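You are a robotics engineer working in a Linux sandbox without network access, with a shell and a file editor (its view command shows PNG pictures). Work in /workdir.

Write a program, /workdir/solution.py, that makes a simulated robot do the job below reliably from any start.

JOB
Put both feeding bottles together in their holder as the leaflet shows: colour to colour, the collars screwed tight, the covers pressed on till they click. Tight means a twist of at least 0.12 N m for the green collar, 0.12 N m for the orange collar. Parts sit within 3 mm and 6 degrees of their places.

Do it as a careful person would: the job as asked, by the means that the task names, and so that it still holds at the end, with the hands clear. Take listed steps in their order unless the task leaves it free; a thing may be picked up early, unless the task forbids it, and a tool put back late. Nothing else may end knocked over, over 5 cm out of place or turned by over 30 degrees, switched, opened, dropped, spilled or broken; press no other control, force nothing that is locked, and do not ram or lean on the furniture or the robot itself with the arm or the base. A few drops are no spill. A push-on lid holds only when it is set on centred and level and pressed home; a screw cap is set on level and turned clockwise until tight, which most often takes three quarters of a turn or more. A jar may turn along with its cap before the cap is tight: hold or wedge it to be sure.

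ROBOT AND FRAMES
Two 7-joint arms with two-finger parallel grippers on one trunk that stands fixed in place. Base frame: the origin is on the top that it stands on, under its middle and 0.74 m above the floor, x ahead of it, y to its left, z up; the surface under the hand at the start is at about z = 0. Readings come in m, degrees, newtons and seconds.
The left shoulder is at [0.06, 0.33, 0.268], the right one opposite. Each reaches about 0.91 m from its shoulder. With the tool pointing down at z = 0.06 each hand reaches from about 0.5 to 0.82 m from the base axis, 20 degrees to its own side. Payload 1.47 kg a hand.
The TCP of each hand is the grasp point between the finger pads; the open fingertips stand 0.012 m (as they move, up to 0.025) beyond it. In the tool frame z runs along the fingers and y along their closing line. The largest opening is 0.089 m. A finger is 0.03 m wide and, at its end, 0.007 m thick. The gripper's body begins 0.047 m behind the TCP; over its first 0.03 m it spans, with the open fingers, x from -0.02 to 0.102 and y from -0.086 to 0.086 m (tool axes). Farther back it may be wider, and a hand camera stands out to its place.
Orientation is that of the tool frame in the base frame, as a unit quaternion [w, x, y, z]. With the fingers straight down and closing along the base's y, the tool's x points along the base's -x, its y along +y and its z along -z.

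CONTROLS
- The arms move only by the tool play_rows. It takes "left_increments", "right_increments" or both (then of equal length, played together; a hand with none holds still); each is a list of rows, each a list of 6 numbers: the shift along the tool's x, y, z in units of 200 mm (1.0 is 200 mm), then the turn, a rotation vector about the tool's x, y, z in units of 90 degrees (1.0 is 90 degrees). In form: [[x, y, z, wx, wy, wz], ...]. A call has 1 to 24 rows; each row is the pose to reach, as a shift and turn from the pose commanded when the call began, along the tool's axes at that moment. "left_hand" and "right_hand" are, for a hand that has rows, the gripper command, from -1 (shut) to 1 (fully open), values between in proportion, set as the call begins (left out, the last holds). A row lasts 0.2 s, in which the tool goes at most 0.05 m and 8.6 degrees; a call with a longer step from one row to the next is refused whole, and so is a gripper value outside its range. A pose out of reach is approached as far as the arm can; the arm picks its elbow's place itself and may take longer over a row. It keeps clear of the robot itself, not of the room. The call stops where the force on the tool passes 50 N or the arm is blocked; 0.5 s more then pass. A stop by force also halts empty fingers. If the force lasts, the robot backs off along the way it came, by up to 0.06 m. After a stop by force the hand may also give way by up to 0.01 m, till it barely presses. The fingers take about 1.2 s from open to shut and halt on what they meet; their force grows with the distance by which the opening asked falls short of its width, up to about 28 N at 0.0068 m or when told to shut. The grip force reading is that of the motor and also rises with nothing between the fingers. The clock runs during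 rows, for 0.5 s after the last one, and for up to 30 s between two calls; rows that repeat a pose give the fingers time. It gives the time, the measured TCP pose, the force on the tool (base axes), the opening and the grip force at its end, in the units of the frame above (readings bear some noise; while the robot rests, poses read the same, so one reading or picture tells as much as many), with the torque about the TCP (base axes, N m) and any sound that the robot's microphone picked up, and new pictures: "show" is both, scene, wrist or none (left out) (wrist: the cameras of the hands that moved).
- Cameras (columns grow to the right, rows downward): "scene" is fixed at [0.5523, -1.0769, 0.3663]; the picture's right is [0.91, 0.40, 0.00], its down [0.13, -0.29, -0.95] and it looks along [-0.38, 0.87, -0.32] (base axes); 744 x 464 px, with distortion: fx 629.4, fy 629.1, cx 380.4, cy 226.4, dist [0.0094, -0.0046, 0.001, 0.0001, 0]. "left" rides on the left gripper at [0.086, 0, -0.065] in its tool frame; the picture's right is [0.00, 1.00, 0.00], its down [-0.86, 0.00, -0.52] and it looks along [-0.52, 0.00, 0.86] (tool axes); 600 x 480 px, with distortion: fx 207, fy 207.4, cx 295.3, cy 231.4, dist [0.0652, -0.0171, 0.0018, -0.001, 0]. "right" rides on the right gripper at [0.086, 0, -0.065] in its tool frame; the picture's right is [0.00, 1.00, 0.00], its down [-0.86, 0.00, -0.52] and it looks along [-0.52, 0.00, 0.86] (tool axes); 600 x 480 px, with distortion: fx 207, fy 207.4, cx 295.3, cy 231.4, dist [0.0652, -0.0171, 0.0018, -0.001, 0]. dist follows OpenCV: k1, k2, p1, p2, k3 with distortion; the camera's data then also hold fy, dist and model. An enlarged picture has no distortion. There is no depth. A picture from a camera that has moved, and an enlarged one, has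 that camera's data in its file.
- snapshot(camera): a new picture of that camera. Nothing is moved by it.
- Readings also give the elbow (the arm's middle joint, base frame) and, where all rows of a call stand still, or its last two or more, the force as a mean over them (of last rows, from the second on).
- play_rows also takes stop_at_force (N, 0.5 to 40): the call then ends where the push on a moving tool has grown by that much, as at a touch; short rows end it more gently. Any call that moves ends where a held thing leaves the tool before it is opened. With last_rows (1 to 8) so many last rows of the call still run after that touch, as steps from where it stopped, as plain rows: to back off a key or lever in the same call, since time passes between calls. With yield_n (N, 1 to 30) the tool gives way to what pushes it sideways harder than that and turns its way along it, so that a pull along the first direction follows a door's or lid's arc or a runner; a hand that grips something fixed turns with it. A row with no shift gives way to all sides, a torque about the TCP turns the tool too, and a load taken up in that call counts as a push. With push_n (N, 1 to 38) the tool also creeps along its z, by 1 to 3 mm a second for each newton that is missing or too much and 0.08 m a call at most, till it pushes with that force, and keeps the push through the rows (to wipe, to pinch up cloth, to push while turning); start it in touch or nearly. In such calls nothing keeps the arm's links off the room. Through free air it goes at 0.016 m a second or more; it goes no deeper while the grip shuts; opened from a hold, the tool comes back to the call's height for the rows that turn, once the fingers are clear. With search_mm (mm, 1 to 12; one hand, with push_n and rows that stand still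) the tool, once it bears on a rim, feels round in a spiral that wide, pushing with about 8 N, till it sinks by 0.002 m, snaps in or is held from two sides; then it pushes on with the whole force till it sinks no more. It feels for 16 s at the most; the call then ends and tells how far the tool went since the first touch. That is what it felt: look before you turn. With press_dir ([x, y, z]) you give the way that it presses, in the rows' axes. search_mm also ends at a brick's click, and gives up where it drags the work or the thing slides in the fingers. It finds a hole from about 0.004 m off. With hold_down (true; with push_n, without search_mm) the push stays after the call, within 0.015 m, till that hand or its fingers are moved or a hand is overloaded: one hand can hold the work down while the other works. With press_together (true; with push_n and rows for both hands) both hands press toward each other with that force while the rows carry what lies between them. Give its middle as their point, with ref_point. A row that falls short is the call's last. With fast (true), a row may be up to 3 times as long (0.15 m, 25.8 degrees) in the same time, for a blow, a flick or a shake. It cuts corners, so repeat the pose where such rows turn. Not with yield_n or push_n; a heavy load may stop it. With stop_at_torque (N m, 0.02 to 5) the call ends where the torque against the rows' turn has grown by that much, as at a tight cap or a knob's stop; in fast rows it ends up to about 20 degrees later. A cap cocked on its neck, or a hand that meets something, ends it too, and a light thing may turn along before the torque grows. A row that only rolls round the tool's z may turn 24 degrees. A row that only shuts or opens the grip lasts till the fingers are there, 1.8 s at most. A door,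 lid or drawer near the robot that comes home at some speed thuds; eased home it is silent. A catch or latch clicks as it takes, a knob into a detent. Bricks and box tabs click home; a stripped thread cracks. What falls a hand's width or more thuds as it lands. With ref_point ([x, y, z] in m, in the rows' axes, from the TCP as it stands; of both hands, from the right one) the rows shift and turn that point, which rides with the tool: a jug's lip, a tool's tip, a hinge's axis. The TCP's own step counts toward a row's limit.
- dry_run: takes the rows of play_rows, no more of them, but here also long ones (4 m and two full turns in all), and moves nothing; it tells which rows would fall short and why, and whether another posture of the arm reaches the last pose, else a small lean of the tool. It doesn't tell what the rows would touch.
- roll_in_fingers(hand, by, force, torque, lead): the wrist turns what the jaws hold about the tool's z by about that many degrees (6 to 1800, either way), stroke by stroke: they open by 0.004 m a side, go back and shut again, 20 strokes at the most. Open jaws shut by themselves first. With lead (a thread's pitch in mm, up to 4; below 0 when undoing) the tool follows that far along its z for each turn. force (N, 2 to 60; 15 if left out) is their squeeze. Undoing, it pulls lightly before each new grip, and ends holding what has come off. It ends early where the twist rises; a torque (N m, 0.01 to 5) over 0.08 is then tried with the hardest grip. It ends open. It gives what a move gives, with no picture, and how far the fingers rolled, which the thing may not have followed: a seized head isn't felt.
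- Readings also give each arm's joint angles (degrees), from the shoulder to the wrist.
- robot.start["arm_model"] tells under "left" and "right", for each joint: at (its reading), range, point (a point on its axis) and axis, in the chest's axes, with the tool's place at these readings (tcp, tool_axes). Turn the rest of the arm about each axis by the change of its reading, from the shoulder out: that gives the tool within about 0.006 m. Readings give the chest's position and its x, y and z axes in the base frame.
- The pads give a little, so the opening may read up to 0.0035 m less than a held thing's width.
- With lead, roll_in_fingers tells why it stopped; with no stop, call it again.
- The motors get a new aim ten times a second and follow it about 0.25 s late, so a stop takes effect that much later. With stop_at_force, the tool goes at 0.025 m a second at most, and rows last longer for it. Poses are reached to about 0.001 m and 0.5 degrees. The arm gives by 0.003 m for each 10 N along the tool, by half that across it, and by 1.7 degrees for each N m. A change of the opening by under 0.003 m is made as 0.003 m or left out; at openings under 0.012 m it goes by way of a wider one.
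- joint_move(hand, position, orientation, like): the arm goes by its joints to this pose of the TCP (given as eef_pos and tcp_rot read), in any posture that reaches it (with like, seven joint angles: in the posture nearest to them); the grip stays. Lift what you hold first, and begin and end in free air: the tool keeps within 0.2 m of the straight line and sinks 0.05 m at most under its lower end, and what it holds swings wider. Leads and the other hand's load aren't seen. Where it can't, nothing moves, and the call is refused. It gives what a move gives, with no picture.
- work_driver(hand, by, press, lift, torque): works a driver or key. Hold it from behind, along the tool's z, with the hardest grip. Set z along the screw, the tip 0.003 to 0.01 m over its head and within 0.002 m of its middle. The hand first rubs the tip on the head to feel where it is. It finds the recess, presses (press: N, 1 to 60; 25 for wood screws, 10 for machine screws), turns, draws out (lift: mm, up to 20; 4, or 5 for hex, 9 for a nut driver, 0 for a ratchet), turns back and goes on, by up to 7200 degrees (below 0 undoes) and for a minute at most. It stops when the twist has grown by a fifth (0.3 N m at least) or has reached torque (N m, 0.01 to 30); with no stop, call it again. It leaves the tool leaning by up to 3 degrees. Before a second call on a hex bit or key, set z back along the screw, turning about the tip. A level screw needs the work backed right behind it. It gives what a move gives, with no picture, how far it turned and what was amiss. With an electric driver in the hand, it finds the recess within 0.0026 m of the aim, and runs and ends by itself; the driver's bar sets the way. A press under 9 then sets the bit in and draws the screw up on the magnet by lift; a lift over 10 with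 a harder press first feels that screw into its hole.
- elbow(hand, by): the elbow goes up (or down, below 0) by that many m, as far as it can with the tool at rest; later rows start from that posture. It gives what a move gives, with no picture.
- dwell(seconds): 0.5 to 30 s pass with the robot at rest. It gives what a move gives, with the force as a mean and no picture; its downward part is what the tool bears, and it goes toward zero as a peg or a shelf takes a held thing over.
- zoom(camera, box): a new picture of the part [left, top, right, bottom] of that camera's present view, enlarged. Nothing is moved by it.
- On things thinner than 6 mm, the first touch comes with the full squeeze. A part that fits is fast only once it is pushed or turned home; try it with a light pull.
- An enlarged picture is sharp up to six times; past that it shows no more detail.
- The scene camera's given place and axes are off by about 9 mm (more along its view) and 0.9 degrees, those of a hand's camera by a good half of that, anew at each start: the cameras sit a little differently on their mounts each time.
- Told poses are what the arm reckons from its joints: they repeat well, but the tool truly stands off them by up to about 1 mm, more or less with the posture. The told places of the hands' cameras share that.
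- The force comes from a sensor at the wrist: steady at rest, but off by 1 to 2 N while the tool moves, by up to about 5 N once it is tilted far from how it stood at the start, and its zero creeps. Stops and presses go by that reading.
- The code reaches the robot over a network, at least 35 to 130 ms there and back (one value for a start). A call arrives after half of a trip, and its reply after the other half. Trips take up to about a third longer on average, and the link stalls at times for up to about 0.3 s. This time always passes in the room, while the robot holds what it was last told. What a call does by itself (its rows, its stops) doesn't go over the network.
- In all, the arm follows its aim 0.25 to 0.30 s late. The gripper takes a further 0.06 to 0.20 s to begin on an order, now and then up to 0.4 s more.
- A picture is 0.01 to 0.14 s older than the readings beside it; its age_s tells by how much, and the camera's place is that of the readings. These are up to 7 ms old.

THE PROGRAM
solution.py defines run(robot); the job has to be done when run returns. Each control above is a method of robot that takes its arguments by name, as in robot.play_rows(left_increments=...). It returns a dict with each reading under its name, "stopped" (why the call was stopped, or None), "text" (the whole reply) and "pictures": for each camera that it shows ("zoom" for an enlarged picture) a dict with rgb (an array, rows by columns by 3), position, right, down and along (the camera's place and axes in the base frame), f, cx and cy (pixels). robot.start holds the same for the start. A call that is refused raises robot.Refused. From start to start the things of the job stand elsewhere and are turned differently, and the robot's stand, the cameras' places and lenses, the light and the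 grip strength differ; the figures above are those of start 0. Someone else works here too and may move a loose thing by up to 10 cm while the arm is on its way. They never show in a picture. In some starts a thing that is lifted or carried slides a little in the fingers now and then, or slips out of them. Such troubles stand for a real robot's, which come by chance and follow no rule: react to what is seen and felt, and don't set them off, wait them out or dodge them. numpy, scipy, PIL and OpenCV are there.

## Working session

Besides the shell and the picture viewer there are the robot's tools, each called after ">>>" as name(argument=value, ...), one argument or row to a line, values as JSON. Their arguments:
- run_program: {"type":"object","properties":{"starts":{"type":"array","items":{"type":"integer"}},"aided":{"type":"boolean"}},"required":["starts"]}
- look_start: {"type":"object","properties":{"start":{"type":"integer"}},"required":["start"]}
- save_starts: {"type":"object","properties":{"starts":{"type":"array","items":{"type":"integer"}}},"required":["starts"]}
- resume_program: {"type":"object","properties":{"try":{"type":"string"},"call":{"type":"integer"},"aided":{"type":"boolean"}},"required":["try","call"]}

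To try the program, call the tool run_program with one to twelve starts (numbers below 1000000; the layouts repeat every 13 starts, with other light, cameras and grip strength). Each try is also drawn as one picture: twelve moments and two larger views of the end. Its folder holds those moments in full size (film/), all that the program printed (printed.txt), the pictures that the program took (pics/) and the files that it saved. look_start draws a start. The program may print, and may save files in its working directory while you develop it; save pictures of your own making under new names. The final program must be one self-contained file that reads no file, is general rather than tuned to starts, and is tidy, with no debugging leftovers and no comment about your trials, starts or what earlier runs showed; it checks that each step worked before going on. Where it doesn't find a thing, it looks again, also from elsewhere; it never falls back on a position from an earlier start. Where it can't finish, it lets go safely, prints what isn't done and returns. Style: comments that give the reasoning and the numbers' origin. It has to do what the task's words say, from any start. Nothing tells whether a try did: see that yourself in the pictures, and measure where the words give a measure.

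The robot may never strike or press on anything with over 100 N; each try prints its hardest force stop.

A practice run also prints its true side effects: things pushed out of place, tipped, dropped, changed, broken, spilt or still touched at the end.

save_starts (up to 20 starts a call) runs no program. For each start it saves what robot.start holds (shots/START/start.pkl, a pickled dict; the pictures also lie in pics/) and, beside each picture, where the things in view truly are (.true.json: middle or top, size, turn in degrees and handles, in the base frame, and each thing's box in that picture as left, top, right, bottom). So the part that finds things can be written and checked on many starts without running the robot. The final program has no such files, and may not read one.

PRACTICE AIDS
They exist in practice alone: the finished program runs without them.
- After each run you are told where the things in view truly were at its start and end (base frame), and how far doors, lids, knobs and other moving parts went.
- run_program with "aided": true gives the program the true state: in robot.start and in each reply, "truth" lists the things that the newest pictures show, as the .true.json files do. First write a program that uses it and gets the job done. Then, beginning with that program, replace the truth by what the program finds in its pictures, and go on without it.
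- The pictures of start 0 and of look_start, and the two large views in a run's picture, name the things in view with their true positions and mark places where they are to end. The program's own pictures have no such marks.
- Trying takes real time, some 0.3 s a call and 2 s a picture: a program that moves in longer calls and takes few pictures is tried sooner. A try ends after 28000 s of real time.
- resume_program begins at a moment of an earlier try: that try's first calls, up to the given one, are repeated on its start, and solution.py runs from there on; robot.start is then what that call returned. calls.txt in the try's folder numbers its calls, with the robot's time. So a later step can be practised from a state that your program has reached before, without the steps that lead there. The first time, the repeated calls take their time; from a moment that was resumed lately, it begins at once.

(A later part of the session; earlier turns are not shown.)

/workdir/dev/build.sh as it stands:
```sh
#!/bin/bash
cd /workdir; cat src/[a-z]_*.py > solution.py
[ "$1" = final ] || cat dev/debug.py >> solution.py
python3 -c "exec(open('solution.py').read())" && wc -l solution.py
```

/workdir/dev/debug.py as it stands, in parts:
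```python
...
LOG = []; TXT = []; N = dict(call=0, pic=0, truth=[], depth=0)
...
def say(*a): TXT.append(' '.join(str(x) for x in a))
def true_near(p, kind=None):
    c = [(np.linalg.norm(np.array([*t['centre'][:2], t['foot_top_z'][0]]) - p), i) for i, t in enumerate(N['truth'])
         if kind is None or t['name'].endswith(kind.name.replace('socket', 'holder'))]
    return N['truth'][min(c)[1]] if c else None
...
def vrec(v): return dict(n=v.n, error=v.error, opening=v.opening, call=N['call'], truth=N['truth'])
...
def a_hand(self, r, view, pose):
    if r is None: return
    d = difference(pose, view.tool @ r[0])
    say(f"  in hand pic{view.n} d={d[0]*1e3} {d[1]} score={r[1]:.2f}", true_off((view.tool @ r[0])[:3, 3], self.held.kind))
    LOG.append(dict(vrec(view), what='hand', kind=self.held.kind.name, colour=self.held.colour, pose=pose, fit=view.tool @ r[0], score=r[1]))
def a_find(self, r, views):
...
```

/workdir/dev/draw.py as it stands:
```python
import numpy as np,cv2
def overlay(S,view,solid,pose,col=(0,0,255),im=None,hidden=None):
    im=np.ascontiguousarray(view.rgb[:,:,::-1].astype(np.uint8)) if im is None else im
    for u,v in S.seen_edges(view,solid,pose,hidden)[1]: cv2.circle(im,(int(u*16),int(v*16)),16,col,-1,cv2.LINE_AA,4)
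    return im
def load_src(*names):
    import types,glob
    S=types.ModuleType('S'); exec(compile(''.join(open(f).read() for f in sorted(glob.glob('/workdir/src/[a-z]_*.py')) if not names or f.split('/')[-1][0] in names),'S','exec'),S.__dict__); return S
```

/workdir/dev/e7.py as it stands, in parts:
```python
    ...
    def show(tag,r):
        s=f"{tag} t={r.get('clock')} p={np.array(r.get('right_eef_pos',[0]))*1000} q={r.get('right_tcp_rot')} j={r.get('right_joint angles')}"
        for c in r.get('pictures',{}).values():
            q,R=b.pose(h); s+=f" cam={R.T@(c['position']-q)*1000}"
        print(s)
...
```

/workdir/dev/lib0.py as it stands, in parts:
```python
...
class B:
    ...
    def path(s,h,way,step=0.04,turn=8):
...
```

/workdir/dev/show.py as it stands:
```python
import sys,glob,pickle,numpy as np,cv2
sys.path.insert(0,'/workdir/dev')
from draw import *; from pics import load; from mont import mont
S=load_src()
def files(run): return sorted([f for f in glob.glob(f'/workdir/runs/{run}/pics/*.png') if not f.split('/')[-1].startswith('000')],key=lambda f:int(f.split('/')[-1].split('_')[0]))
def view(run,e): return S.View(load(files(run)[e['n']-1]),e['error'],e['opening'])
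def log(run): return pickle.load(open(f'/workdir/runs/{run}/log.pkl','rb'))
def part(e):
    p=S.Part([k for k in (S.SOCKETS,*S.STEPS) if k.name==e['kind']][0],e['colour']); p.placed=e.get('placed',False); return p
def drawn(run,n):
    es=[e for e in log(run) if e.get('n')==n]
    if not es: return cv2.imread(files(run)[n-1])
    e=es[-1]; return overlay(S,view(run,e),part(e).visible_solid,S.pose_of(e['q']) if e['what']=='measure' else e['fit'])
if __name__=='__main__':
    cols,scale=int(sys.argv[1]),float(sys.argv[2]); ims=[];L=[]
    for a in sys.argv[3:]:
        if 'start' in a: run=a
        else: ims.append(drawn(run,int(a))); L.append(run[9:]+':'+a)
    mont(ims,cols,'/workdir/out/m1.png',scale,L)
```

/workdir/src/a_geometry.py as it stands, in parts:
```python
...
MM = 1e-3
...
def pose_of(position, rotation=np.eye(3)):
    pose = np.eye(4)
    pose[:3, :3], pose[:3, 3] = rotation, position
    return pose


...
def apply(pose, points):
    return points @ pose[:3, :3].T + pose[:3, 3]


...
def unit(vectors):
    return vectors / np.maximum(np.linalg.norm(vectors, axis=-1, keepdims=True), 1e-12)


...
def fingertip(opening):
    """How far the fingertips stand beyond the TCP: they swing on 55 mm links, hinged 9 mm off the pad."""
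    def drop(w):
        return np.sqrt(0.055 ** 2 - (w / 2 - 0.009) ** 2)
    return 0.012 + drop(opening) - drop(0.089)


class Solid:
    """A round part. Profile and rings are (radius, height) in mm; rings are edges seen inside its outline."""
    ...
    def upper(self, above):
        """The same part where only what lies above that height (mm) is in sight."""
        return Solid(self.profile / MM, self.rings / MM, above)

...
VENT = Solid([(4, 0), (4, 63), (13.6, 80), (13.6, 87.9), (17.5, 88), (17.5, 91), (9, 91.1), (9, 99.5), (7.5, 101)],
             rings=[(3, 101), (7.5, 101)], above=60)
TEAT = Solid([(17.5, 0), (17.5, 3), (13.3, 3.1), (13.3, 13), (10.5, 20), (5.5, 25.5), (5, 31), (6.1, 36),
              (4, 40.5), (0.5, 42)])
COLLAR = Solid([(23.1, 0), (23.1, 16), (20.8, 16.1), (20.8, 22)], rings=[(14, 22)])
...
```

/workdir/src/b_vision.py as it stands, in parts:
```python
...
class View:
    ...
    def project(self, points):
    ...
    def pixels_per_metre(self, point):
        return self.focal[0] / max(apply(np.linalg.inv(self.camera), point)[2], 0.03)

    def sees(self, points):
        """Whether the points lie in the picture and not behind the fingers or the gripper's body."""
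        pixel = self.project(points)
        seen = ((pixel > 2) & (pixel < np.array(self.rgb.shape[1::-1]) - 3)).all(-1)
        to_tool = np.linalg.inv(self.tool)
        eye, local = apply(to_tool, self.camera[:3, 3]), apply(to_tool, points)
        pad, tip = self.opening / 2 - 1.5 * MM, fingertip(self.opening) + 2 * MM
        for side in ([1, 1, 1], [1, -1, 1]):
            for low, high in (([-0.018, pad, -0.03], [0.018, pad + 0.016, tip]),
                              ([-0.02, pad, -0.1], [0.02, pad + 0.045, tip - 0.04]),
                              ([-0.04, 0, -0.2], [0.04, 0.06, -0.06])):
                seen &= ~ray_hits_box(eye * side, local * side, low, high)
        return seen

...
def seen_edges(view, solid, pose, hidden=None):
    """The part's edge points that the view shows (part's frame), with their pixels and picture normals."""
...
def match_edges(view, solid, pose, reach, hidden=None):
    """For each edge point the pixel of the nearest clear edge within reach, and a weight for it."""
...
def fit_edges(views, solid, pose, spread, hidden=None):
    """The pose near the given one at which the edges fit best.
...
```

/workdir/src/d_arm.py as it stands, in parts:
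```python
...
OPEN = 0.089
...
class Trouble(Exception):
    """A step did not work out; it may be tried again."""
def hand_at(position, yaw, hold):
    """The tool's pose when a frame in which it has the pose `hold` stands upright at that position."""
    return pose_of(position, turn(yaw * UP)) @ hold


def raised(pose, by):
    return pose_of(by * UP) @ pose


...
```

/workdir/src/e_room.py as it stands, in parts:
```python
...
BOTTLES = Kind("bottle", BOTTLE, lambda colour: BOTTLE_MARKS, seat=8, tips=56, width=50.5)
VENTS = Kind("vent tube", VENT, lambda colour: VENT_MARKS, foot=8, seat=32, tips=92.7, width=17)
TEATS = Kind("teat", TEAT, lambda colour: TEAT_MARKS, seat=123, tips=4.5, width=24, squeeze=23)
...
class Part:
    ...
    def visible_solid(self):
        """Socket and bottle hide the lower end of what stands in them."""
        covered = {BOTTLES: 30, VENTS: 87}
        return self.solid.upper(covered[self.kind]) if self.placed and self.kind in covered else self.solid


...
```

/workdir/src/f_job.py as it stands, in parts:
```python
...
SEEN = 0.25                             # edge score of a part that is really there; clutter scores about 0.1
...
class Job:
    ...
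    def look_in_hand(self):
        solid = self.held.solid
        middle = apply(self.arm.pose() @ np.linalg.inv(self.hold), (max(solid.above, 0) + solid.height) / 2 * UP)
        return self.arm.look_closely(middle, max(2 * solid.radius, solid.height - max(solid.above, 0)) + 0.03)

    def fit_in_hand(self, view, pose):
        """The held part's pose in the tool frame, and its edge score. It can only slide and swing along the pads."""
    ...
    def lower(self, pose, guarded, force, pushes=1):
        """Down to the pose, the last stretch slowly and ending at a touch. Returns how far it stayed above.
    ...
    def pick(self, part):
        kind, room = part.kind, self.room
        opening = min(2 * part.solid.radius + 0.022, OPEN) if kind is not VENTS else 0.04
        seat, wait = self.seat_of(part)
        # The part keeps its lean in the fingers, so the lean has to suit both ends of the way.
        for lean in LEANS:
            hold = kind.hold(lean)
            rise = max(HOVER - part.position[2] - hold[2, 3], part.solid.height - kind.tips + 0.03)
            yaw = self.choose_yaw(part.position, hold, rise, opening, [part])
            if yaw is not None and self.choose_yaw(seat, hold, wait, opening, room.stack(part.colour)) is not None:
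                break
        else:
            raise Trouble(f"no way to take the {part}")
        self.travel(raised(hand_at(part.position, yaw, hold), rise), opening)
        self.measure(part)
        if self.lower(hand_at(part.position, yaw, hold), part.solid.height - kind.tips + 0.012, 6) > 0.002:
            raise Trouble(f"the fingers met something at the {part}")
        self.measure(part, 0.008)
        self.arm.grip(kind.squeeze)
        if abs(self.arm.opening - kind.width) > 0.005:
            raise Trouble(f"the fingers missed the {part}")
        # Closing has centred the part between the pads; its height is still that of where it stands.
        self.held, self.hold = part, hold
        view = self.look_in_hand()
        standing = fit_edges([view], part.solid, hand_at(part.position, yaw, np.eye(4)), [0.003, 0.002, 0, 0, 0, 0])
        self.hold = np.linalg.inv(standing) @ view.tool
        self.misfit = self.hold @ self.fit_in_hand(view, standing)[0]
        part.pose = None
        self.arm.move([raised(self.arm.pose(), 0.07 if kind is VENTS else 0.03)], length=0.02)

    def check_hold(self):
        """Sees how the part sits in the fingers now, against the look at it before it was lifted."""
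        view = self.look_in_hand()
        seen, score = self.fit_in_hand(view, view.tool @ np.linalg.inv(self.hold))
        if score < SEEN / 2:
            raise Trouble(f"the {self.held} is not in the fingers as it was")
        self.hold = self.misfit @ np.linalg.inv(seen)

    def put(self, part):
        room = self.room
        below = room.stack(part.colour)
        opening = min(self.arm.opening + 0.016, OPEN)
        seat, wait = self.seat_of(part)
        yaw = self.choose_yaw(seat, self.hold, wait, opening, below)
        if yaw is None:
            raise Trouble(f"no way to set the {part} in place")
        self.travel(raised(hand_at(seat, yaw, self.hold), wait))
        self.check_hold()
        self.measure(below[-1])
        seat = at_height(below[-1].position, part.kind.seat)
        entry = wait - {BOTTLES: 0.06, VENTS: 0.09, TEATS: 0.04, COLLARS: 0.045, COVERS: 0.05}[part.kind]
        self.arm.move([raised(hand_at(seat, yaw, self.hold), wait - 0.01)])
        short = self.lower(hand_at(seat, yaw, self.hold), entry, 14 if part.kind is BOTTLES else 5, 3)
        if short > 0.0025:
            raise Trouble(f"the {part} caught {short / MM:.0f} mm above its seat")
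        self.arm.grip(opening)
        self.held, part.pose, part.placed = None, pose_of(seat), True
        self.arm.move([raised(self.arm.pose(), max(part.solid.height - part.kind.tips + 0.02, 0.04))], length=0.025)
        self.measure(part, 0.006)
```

View /workdir/out/m1.png

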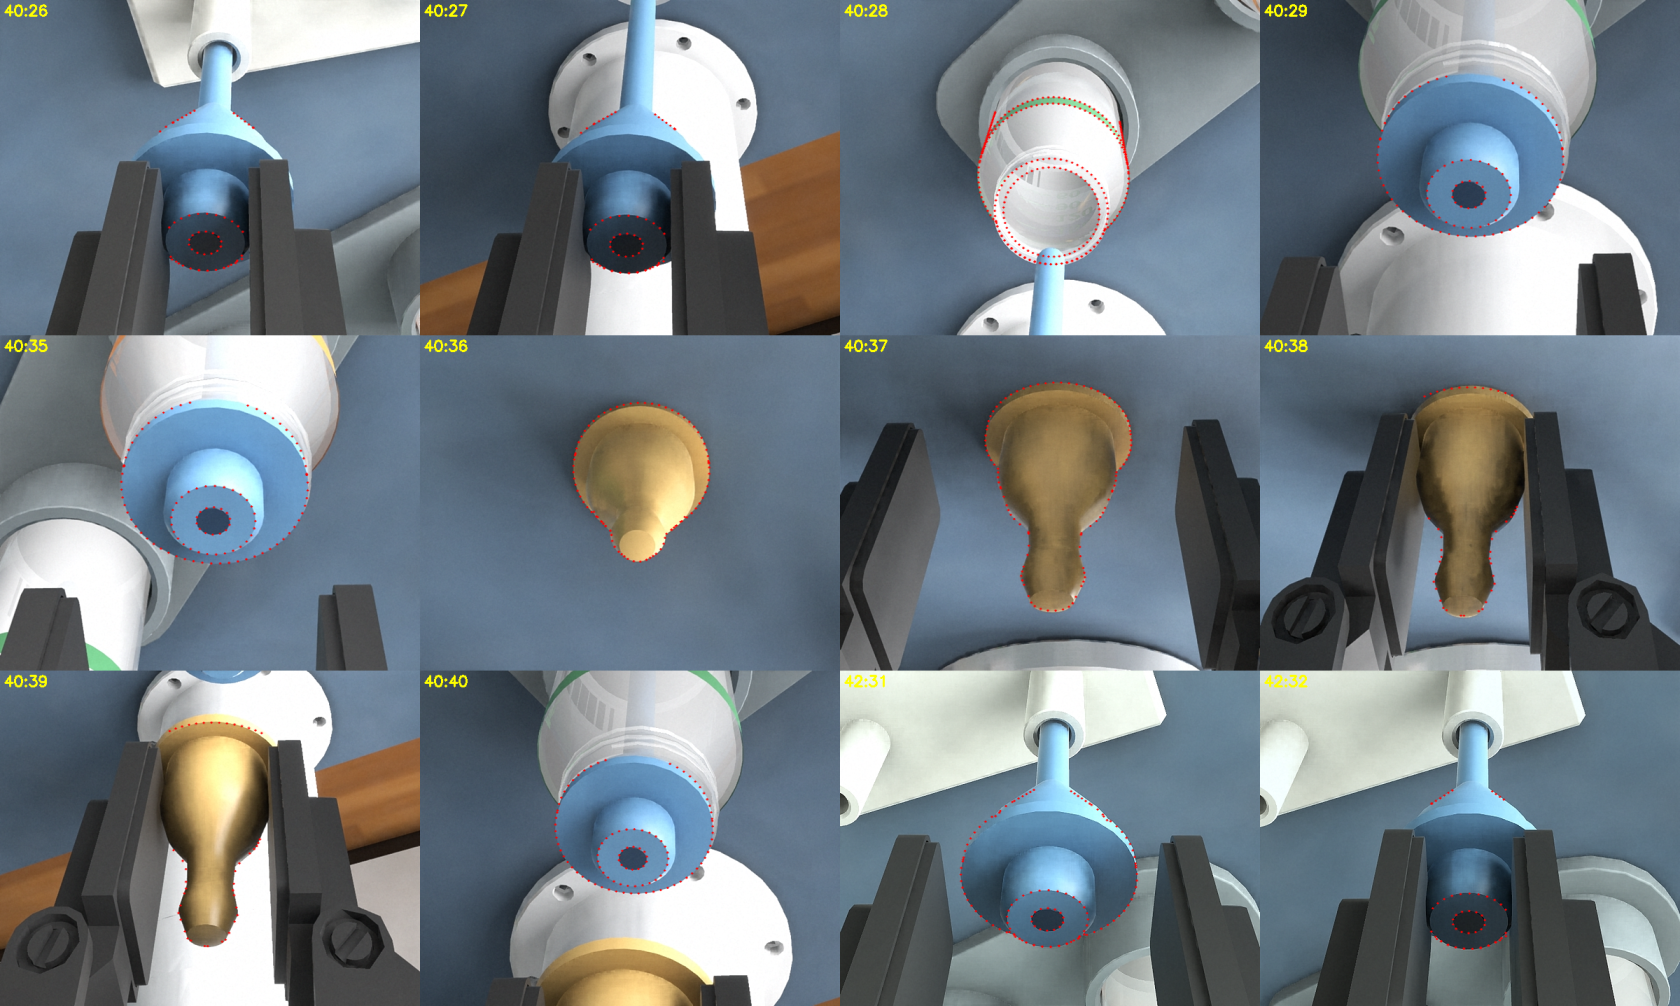

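```bash
cd /workdir; python3 - <<'E'
s=open('src/f_job.py').read()
old=s[s.index("    def check_hold(self"):s.index("    def put(self")]
new='''    def check_hold(self):
        """Sees how the part sits in the fingers now, against the look at it before it was lifted."""
        view, solid = self.look_in_hand(), self.held.solid
        before = view.tool @ np.linalg.inv(self.hold) @ self.misfit
        seen, score = self.fit_in_hand(view, before)
        if score < SEEN / 2:
            raise Trouble(f"the {self.held} is not in the fingers as it was")
        points, pixels, normals = seen_edges(view, solid, before)
        off = ((view.project(apply(view.tool @ seen, points)) - pixels) * normals).sum(1)
        if np.percentile(np.abs(off), 85) > 0.5 * MM * view.pixels_per_metre(before[:3, 3]):
            self.hold = self.misfit @ np.linalg.inv(seen)

'''
s=s.replace(old,new)
s=s.replace("opening = min(2 * part.solid.radius + 0.022, OPEN) if kind is not VENTS else 0.04","opening = min(2 * part.solid.radius + 0.02, OPEN)")
s=s.replace("short = self.lower(hand_at(seat, yaw, self.hold), entry,","short = self.lower(raised(hand_at(seat, yaw, self.hold), 0.009 * (part.kind is VENTS)), entry,")
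open('src/f_job.py','w').write(s)
s=open('src/e_room.py').read()
s=s.replace("tips=92.7, width=17)","tips=81, width=34)")
open('src/e_room.py','w').write(s)
s=open('src/b_vision.py').read()
s=s.replace("self.opening / 2 - 1.5 * MM, fingertip(self.opening) + 2 * MM","self.opening / 2 - 0.8 * MM, fingertip(self.opening) + 1 * MM").replace("([-0.018, pad, -0.03], [0.018, pad + 0.016, tip])","([-0.0155, pad, -0.03], [0.0155, pad + 0.009, tip]),\n                              ([-0.0155, pad, -0.03], [0.0155, pad + 0.016, tip - 0.016])")
open('src/b_vision.py','w').write(s)
s=open('src/a_geometry.py').read()
s=s.replace("(4, 40.5), (0.5, 42)])","(5.6, 39), (4, 42)], rings=[(17.5, 3)])")
s=s.replace("rings=[(3, 101), (7.5, 101)], above=60)","rings=[(3, 101), (7.5, 101), (17.5, 91)])")
open('src/a_geometry.py','w').write(s)
s=open('dev/debug.py').read()
s=s.replace('''    LOG.append(dict(vrec(view), what='hand',''','''    t = true_near((view.tool @ r[0])[:3, 3], self.held.kind)
    if t: say('     true middle in tool', apply(np.linalg.inv(view.tool), np.array(t['centre'])) * 1e3, t['tilt'])
    LOG.append(dict(vrec(view), what='hand',''')
open('dev/debug.py','w').write(s)
E
dev/build.sh
```

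```text
1227 solution.py
```

>>> run_program(
  starts=[40,42,44],
  aided=true,
)

```text
start 40: the program ran to its end; ended at 165 s after 174 calls; force stops 0; side effects: wj teat orange is still touched; picture: runs/018_start40/film.png
truly, at the start (base frame, m): bottle holder middle [0.248, -0.311, 0.017], turned -31.0 degrees; green feeding bottle middle [0.279, -0.12, 0.056], turned -61.0 degrees; vent tube middle [0.372, -0.203, 0.059], turned -57.0 degrees; teat middle [0.111, -0.173, 0.021], turned -55.0 degrees; orange feeding bottle middle [0.437, -0.434, 0.056], turned -44.0 degrees; vent tube middle [0.411, -0.261, 0.059], turned -57.0 degrees; teat middle [0.247, -0.487, 0.021], turned -78.0 degrees; green collar middle [0.017, -0.119, 0.011], turned 68.0 degrees; green teat cover middle [0.173, -0.112, 0.023], turned 51.0 degrees; orange collar middle [0.355, -0.527, 0.011], turned 43.0 degrees; orange teat cover middle [0.534, -0.492, 0.023], turned 82.0 degrees; feeding bottle leaflet middle [0.458, -0.049, 0.133], turned -47.0 degrees; drying stand middle [0.391, -0.232, 0.022], turned -57.0 degrees
truly, at the end (base frame, m): bottle holder middle [0.248, -0.311, 0.017], turned -31.0 degrees; green feeding bottle middle [0.201, -0.282, 0.064], turned -72.0 degrees; vent tube middle [0.201, -0.281, 0.083], turned -15.0 degrees; teat middle [0.2, -0.281, 0.144], turned -111.0 degrees; orange feeding bottle middle [0.295, -0.339, 0.064], turned -31.0 degrees; vent tube middle [0.294, -0.339, 0.082], turned -70.0 degrees; teat middle [0.29, -0.339, 0.146], turned -43.0 degrees; green collar middle [0.017, -0.119, 0.011], turned 68.0 degrees; green teat cover middle [0.173, -0.112, 0.023], turned 51.0 degrees; orange collar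 middle [0.355, -0.527, 0.011], turned 43.0 degrees; orange teat cover middle [0.534, -0.492, 0.023], turned 82.0 degrees; drying stand middle [0.391, -0.232, 0.022], turned -56.0 degrees; feeding bottle leaflet middle [0.458, -0.049, 0.133], turned -47.0 degrees
EXC Trouble('the teat of the orange bottle caught 3 mm above its seat')
calls 174 pics 46 cpu 22s troubles: ['the teat of the orange bottle caught 3 mm above its seat']

start 42: the program ran to its end; ended at 65 s after 68 calls; force stops 0; side effects: wj bottle green is still touched; picture: runs/018_start42/film.png
truly, at the start (base frame, m): bottle holder middle [0.221, -0.289, 0.017], turned -42.0 degrees; green feeding bottle middle [0.283, -0.13, 0.056], turned -53.0 degrees; vent tube middle [0.338, -0.194, 0.059], turned -56.0 degrees; teat middle [0.141, -0.13, 0.021], turned -14.0 degrees; orange feeding bottle middle [0.463, -0.355, 0.056], turned -83.0 degrees; vent tube middle [0.377, -0.252, 0.059], turned -56.0 degrees; teat middle [0.292, -0.52, 0.021], turned -25.0 degrees; green teat cover middle [0.163, -0.049, 0.023], turned 46.0 degrees; orange collar middle [0.387, -0.59, 0.011], turned 32.0 degrees; orange teat cover middle [0.477, -0.511, 0.023], turned 69.0 degrees; feeding bottle leaflet middle [0.54, -0.14, 0.133], turned -51.0 degrees; drying stand middle [0.358, -0.223, 0.022], turned -56.0 degrees
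truly, at the end (base frame, m): bottle holder middle [0.221, -0.289, 0.017], turned -42.0 degrees; green feeding bottle middle [0.181, -0.252, 0.064], turned -12.0 degrees; vent tube middle [0.338, -0.194, 0.059], turned -56.0 degrees; teat middle [0.141, -0.13, 0.021], turned -14.0 degrees; orange feeding bottle middle [0.463, -0.355, 0.056], turned -83.0 degrees; vent tube middle [0.377, -0.252, 0.059], turned -56.0 degrees; teat middle [0.292, -0.52, 0.021], turned -25.0 degrees; green collar middle [0.016, -0.169, 0.011], turned 26.0 degrees; green teat cover middle [0.163, -0.049, 0.023], turned 46.0 degrees; orange collar middle [0.387, -0.59, 0.011], turned 32.0 degrees; orange teat cover middle [0.477, -0.511, 0.023], turned 69.0 degrees; drying stand middle [0.358, -0.223, 0.022], turned -56.0 degrees; feeding bottle leaflet middle [0.54, -0.14, 0.133], turned -51.0 degrees
EXC Trouble('the arm did not arrive (stopped in row 3 (right hand): the held thing left the tool; the commanded pose is now the measured one)')
calls 68 pics 16 cpu 17s troubles: ['the arm did not arrive (stopped in row 3 (right hand): the held thing left the t']

start 44: the program ran to its end; ended at 153 s after 163 calls; force stops 0; side effects: wj teat green is still touched; picture: runs/018_start44/film.png
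truly, at the start (base frame, m): bottle holder middle [0.248, -0.306, 0.017], turned -65.0 degrees; green feeding bottle middle [0.251, -0.084, 0.056], turned -33.0 degrees; vent tube middle [0.33, -0.141, 0.059], turned -50.0 degrees; teat middle [0.083, -0.212, 0.021], turned -45.0 degrees; orange feeding bottle middle [0.447, -0.278, 0.056], turned -53.0 degrees; vent tube middle [0.375, -0.195, 0.059], turned -50.0 degrees; teat middle [0.34, -0.504, 0.021], turned -45.0 degrees; green teat cover middle [0.141, -0.051, 0.023], turned 18.0 degrees; orange collar middle [0.447, -0.424, 0.011], turned 44.0 degrees; orange teat cover middle [0.519, -0.502, 0.023], turned 57.0 degrees; feeding bottle leaflet middle [0.429, -0.022, 0.133], turned -45.0 degrees; drying stand middle [0.353, -0.168, 0.022], turned -50.0 degrees
truly, at the end (base frame, m): bottle holder middle [0.249, -0.307, 0.017], turned -65.0 degrees; green feeding bottle middle [0.226, -0.258, 0.064], turned -31.0 degrees; vent tube middle [0.225, -0.258, 0.083], turned -15.0 degrees; teat middle [0.23, -0.255, 0.15], turned -102.0 degrees; orange feeding bottle middle [0.272, -0.356, 0.064], turned -67.0 degrees; vent tube middle [0.272, -0.356, 0.083], turned -84.0 degrees; teat middle [0.34, -0.504, 0.021], turned -45.0 degrees; green collar middle [-0.036, -0.234, 0.011], turned 7.0 degrees; green teat cover middle [0.141, -0.051, 0.023], turned 18.0 degrees; orange collar middle [0.447, -0.424, 0.011], turned 44.0 degrees; orange teat cover middle [0.519, -0.502, 0.023], turned 57.0 degrees; drying stand middle [0.352, -0.168, 0.022], turned -50.0 degrees; feeding bottle leaflet middle [0.429, -0.022, 0.133], turned -45.0 degrees
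EXC Trouble('the teat of the green bottle caught 4 mm above its seat')
calls 163 pics 40 cpu 22s troubles: ['the teat of the green bottle caught 4 mm above its seat']
```

```bash
cd /workdir; for s in 40 44; do grep -B19 TROUBLE runs/018_start$s/log.txt | grep -v dry: | cut -c1-150|tail -15; echo; done; grep -B6 TROUBLE runs/018_start42/log.txt | cut -c1-220; python3 dev/show.py 4 0.7 018_start40 44 45 46 39 018_start44 37 38 39 40
```

```text
    #163 t=154.4 [1, -0.48] p=[ 246.7 -487.1   29.4] tw=-0 ln=0.3 F=[0.0, -0.2, 0.1] T=-0.01 w=23.7 g=3.9 
  in hand pic44 d=[-3.   0.6 -5.9] [  0.4 -12.9   0. ] score=0.59 err=[-1.8  2.2 -5.9] tilt=1
     true middle in tool [ 0.8 -0.5  8.5] 1
    #165 t=155.8 [2] p=[ 246.8 -487.5   59. ] tw=-0 ln=0.3 F=[0.1, -0.1, -0.2] T=-0.01 w=23.7 g=3.4 
put teat of the orange bottle #165
    #167 t=158.4 [9] p=[ 291.9 -338.2  208.3] tw=-0 ln=0.5 F=[0.1, -0.1, -0.2] T=-0.02 w=23.7 g=3.5 
  in hand pic45 d=[-0.5 -0.1  2.5] [ 0.8 10.5 -0. ] score=0.68 err=[-3.5  0.9 -3.7] tilt=0
     true middle in tool [ 0.6 -0.1  8.3] 0
  measure vent tube of the orange bottle pic46 moved=[ 0.4 -0.1] score=0.68 err=[-1.7  0.2  0. ] tilt=0
    #170 t=159.9 [2] p=[ 288.2 -338.9  194.9] tw=-0 ln=10.5 F=[0.0, -0.2, 0.0] T=-0.01 w=23.7 g=3.8 
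    #171 t=160.9 [2] p=[ 288.3 -338.9  165.2] tw=-1 ln=11.1 F=[0.0, -0.1, 0.1] T=-0.01 w=23.7 g=3.3 
    #172 t=162.4 [4, 5] p=[ 288.7 -338.8  157.7] tw=-1 ln=10.7 F=[0.3, -0.1, 1.4] T=-0.01 w=23.7 g=3.7 ['stopped in row 4 (right hand): the force on t
    #173 t=163.6 [2, 5] p=[ 288.7 -338.2  157. ] tw=-0 ln=11.0 F=[0.0, -0.2, 0.0] T=-0.01 w=26.0 g=8.7 ['stopped in row 2 (right hand): the force on t
    #174 t=165.0 [2, 5] p=[ 288.3 -338.7  153. ] tw=-1 ln=10.8 F=[0.1, -0.2, 0.6] T=-0.01 w=26.5 g=14.4 ['stopped in row 2 (right hand): the force on 
  TROUBLE the teat of the orange bottle caught 3 mm above its seat

    #152 t=142.2 [1, -0.48] p=[  83.9 -211.    31.7] tw=1 ln=14.8 F=[-0.2, -0.3, -0.3] T=-0.01 w=24.1 g=2.9 
  in hand pic38 d=[-5.4  1.3 -3. ] [ 0.9  5.7 -0. ] score=0.54 err=[-2.  -6.3 -3. ] tilt=1
     true middle in tool [ 2.1  0.5 10.5] 1
    #154 t=143.6 [2] p=[  83.3 -210.9   62. ] tw=1 ln=14.6 F=[-0.3, 0.0, -0.4] T=-0.01 w=24.1 g=3.1 
put teat of the green bottle #154
    #156 t=146.4 [10] p=[ 227.4 -257.7  209.8] tw=-0 ln=15.0 F=[0.3, -0.2, 0.2] T=-0.03 w=24.1 g=2.8 
  in hand pic39 d=[-0.2  0.   0. ] [-0.   0.5 -0. ] score=0.61 err=[-6.5 -3.  -2.9] tilt=0
     true middle in tool [ 2.3 -0.5 10.4] 0
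  measure vent tube of the green bottle pic40 moved=[ 0.2 -0.3] score=0.67 err=[-0.4 -1.3  0. ] tilt=0
    #159 t=147.8 [1] p=[ 227.1 -256.5  199.7] tw=-0 ln=14.8 F=[-0.1, -0.2, -0.2] T=0.0 w=24.1 g=3.3 
    #160 t=148.9 [2] p=[ 227.1 -257.7  168.9] tw=0 ln=15.2 F=[-0.1, 0.0, -0.2] T=-0.01 w=24.1 g=2.3 
    #161 t=150.3 [3, 5] p=[ 227.  -258.2  159.7] tw=1 ln=14.6 F=[-0.1, -0.1, -0.5] T=-0.01 w=24.4 g=3.0 ['stopped in row 3 (right hand): the force on 
    #162 t=151.5 [2, 5] p=[ 227.2 -257.   158.8] tw=-0 ln=15.1 F=[-0.1, -0.2, -0.1] T=-0.02 w=24.4 g=3.4 ['stopped in row 2 (right hand): the force on
    #163 t=152.6 [1, 5] p=[ 227.2 -257.3  158.7] tw=-0 ln=14.7 F=[-0.1, -0.1, 0.4] T=-0.01 w=24.4 g=3.2 ['stopped in row 1 (right hand): the force on 
  TROUBLE the teat of the green bottle caught 4 mm above its seat

    #64 t=62.2 [9] p=[ 184.1 -251.   178.3] tw=0 ln=4.8 F=[0.3, 0.1, -0.8] T=0.01 w=51.3 g=27.5 
  in hand pic15 d=[ 0.1 -0.   0.1] [-0.1 -0.   0. ] score=0.62 err=[1.3 0.2 0.2] tilt=0
     true middle in tool [-0.6 -0.5 24.3] 0
  measure socket of the green bottle pic16 moved=[-1.  -0.4] score=0.69 err=[0.9 0.3 0. ] tilt=0
    #67 t=63.5 [1] p=[ 182.7 -251.2  169.2] tw=-0 ln=4.7 F=[-0.1, 0.0, -0.6] T=0.0 w=51.3 g=27.3 
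    #68 t=65.2 [3] p=[ 183.8 -250.5  122. ] tw=-0 ln=5.1 F=[-0.6, -0.4, 3.4] T=0.0 w=40.3 g=23.8 ['stopped in row 3 (right hand): the held thing left the tool; the commanded pose is now the measured one']
  TROUBLE the arm did not arrive (stopped in row 3 (right hand): the held thing left the tool; the commanded pose is now the measured one)
```

View /workdir/out/m1.png

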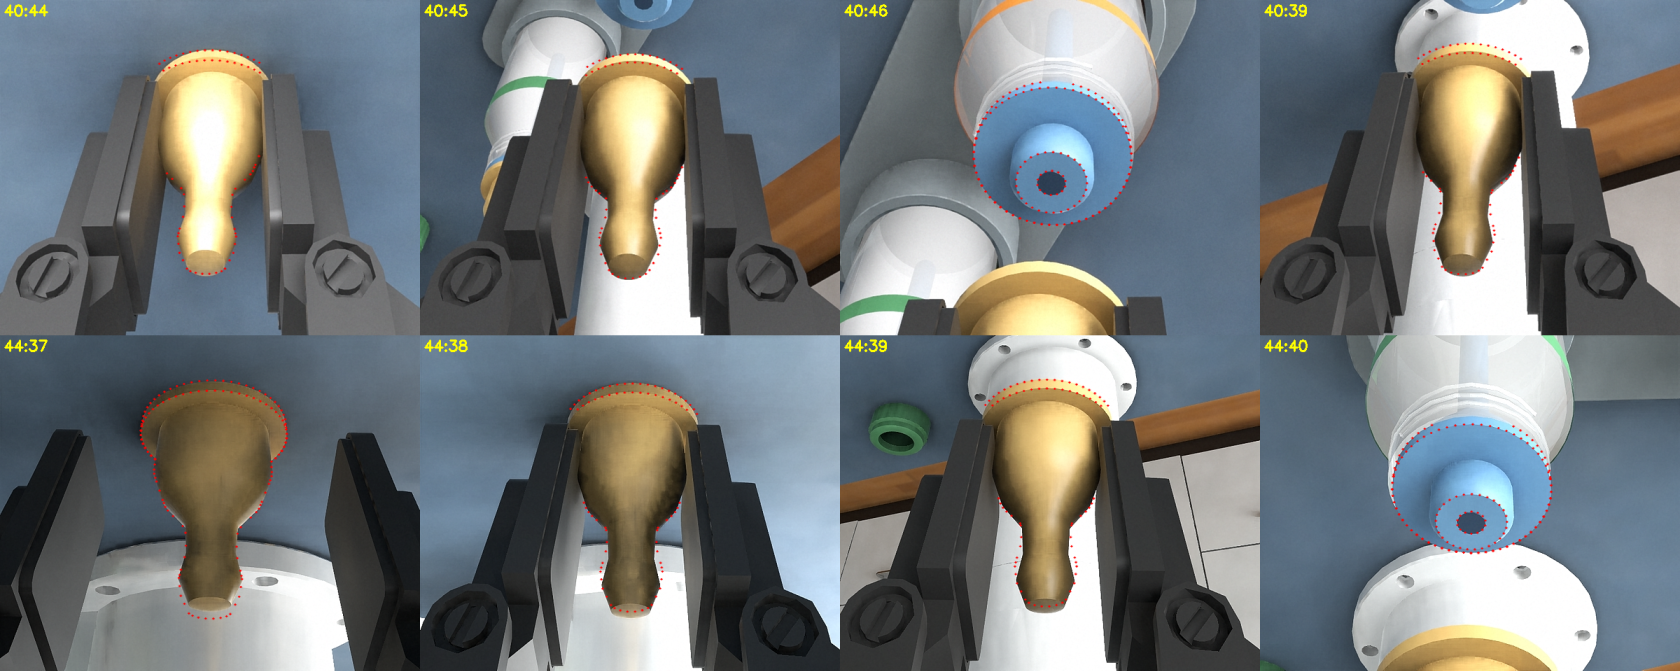

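```bash
cd /workdir
cat > dev/shape.py <<'E'
import sys,glob,numpy as np
sys.path.insert(0,'/workdir/dev')
from show import *
from scipy.optimize import least_squares
np.set_printoptions(precision=1,suppress=True,linewidth=200)
kind=sys.argv[1]; runs=[r.split('/')[-1] for p in sys.argv[2:] for r in glob.glob('/workdir/runs/'+p)]
E=[(view(r,e),e) for r in runs for e in log(r) if e['what']=='measure' and e['kind']==kind and e['score']>0.35]
so=part(E[0][1]).solid; P=so.profile.copy(); R=so.rings.copy(); print(len(E),'views')
for it in range(4):
    cur=S.Solid(P*1e3,R*1e3,so.above*1e3); A=[];b=[];W=[]; nv=len(P)+len(R)
    for k,(v,e) in enumerate(E):
        sol=cur.upper(part(e).visible_solid.above*1e3); pose=S.fit_edges([v],sol,S.pose_of(e['q']),[.002,.002,0,0,0,0])
        pts,pix,nor,w=S.match_edges(v,sol,pose,0.0012 if it<2 else 0.0007); sc=v.pixels_per_metre(e['q'])
        f=lambda d:((v.project(S.apply(pose,pts+d))-pix)*nor).sum(1)/sc
        r0=f(0); rad=S.unit(pts*[1,1,0]); J=[(f(d*1e-4)-r0)/1e-4 for d in (rad,S.UP,np.array([1,0,0]),np.array([0,1,0]))]
        rz=np.c_[np.hypot(pts[:,0],pts[:,1]),pts[:,2]]
        for i,q in enumerate(rz):
            row=np.zeros(2*nv+2*len(E)); wt=np.zeros(nv); dr=np.linalg.norm(R-q,axis=1) if len(R) else [1]; dp=np.linalg.norm(P-q,axis=1)
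            if dp.min()<1e-6: wt[dp.argmin()]=1
            elif min(dr)<1e-6: wt[len(P)+np.argmin(dr)]=1
            else:
                j=np.searchsorted(P[:,1],q[1])-1; s=(q[1]-P[j,1])/(P[j+1,1]-P[j,1]); wt[j]=1-s; wt[j+1]=s
            row[:nv]=wt*J[0][i]; row[nv:2*nv]=wt*J[1][i]; row[2*nv+2*k]=J[2][i]; row[2*nv+2*k+1]=J[3][i]
            A.append(row); b.append(-r0[i]); W.append(w[i])
    A,b,W=map(np.array,(A,b,W)); x=np.zeros(A.shape[1])
    for _ in range(8):
        ww=W/(1+((A@x-b)/0.0002)**2); reg=np.r_[np.full(nv,3.),np.full(nv,3.),np.full(2*len(E),1.)]; reg[nv]=1e5
        x=np.linalg.solve(A.T@(A*ww[:,None])+np.diag(reg),A.T@(ww*b))
    d=np.c_[x[:nv],x[nv:2*nv]]; same=[(i,j) for i in range(len(R)) for j in range(len(P)) if np.allclose(R[i],P[j])]
    P=P+d[:len(P)]; R=R+d[len(P):]
    for i,j in same: R[i]=P[j]
    for j in range(1,len(P)): P[j,1]=max(P[j,1],P[j-1,1]+1e-4)
print('rest',np.median(abs(A@x-b))*1e3,np.percentile(abs(A@x-b),80)*1e3); print([tuple(np.round(p*1e3,1).tolist()) for p in P],[tuple(np.round(p*1e3,1).tolist()) for p in R])
E
for k in teat 'vent tube' bottle socket; do python3 dev/shape.py "$k" '01[78]_start4*'; done
```

```text
9 views
rest 0.04199779356197047 0.09575324835524394
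[(17.5, 0.0), (17.6, 2.6), (13.2, 3.1), (13.4, 13.3), (10.9, 19.5), (5.4, 25.4), (5.0, 31.0), (6.2, 36.1), (5.1, 38.6), (3.7, 41.1)] [(17.6, 2.6)]
27 views
rest 0.07853464081856111 0.16804308291695777
[(4.0, -0.0), (4.1, 61.9), (13.8, 79.9), (13.6, 87.9), (17.5, 88.0), (17.5, 91.1), (9.0, 91.2), (8.9, 99.5), (7.5, 101.1)] [(2.9, 101.2), (7.5, 101.1), (17.5, 91.1)]
33 views
rest 0.11570183704075258 0.25010352684250614
[(23.0, 0.0), (26.1, 3.8), (26.1, 82.2), (18.0, 96.2), (18.0, 112.3)] [(18.0, 112.3), (15.3, 112.3), (26.4, 7.9), (26.2, 17.4), (26.3, 74.2), (26.2, 81.9)]
9 views
rest 0.10042239540335461 0.24568896761752265
[(32.5, -0.0), (32.7, 34.3)] [(32.7, 34.3), (28.8, 34.0)]
```

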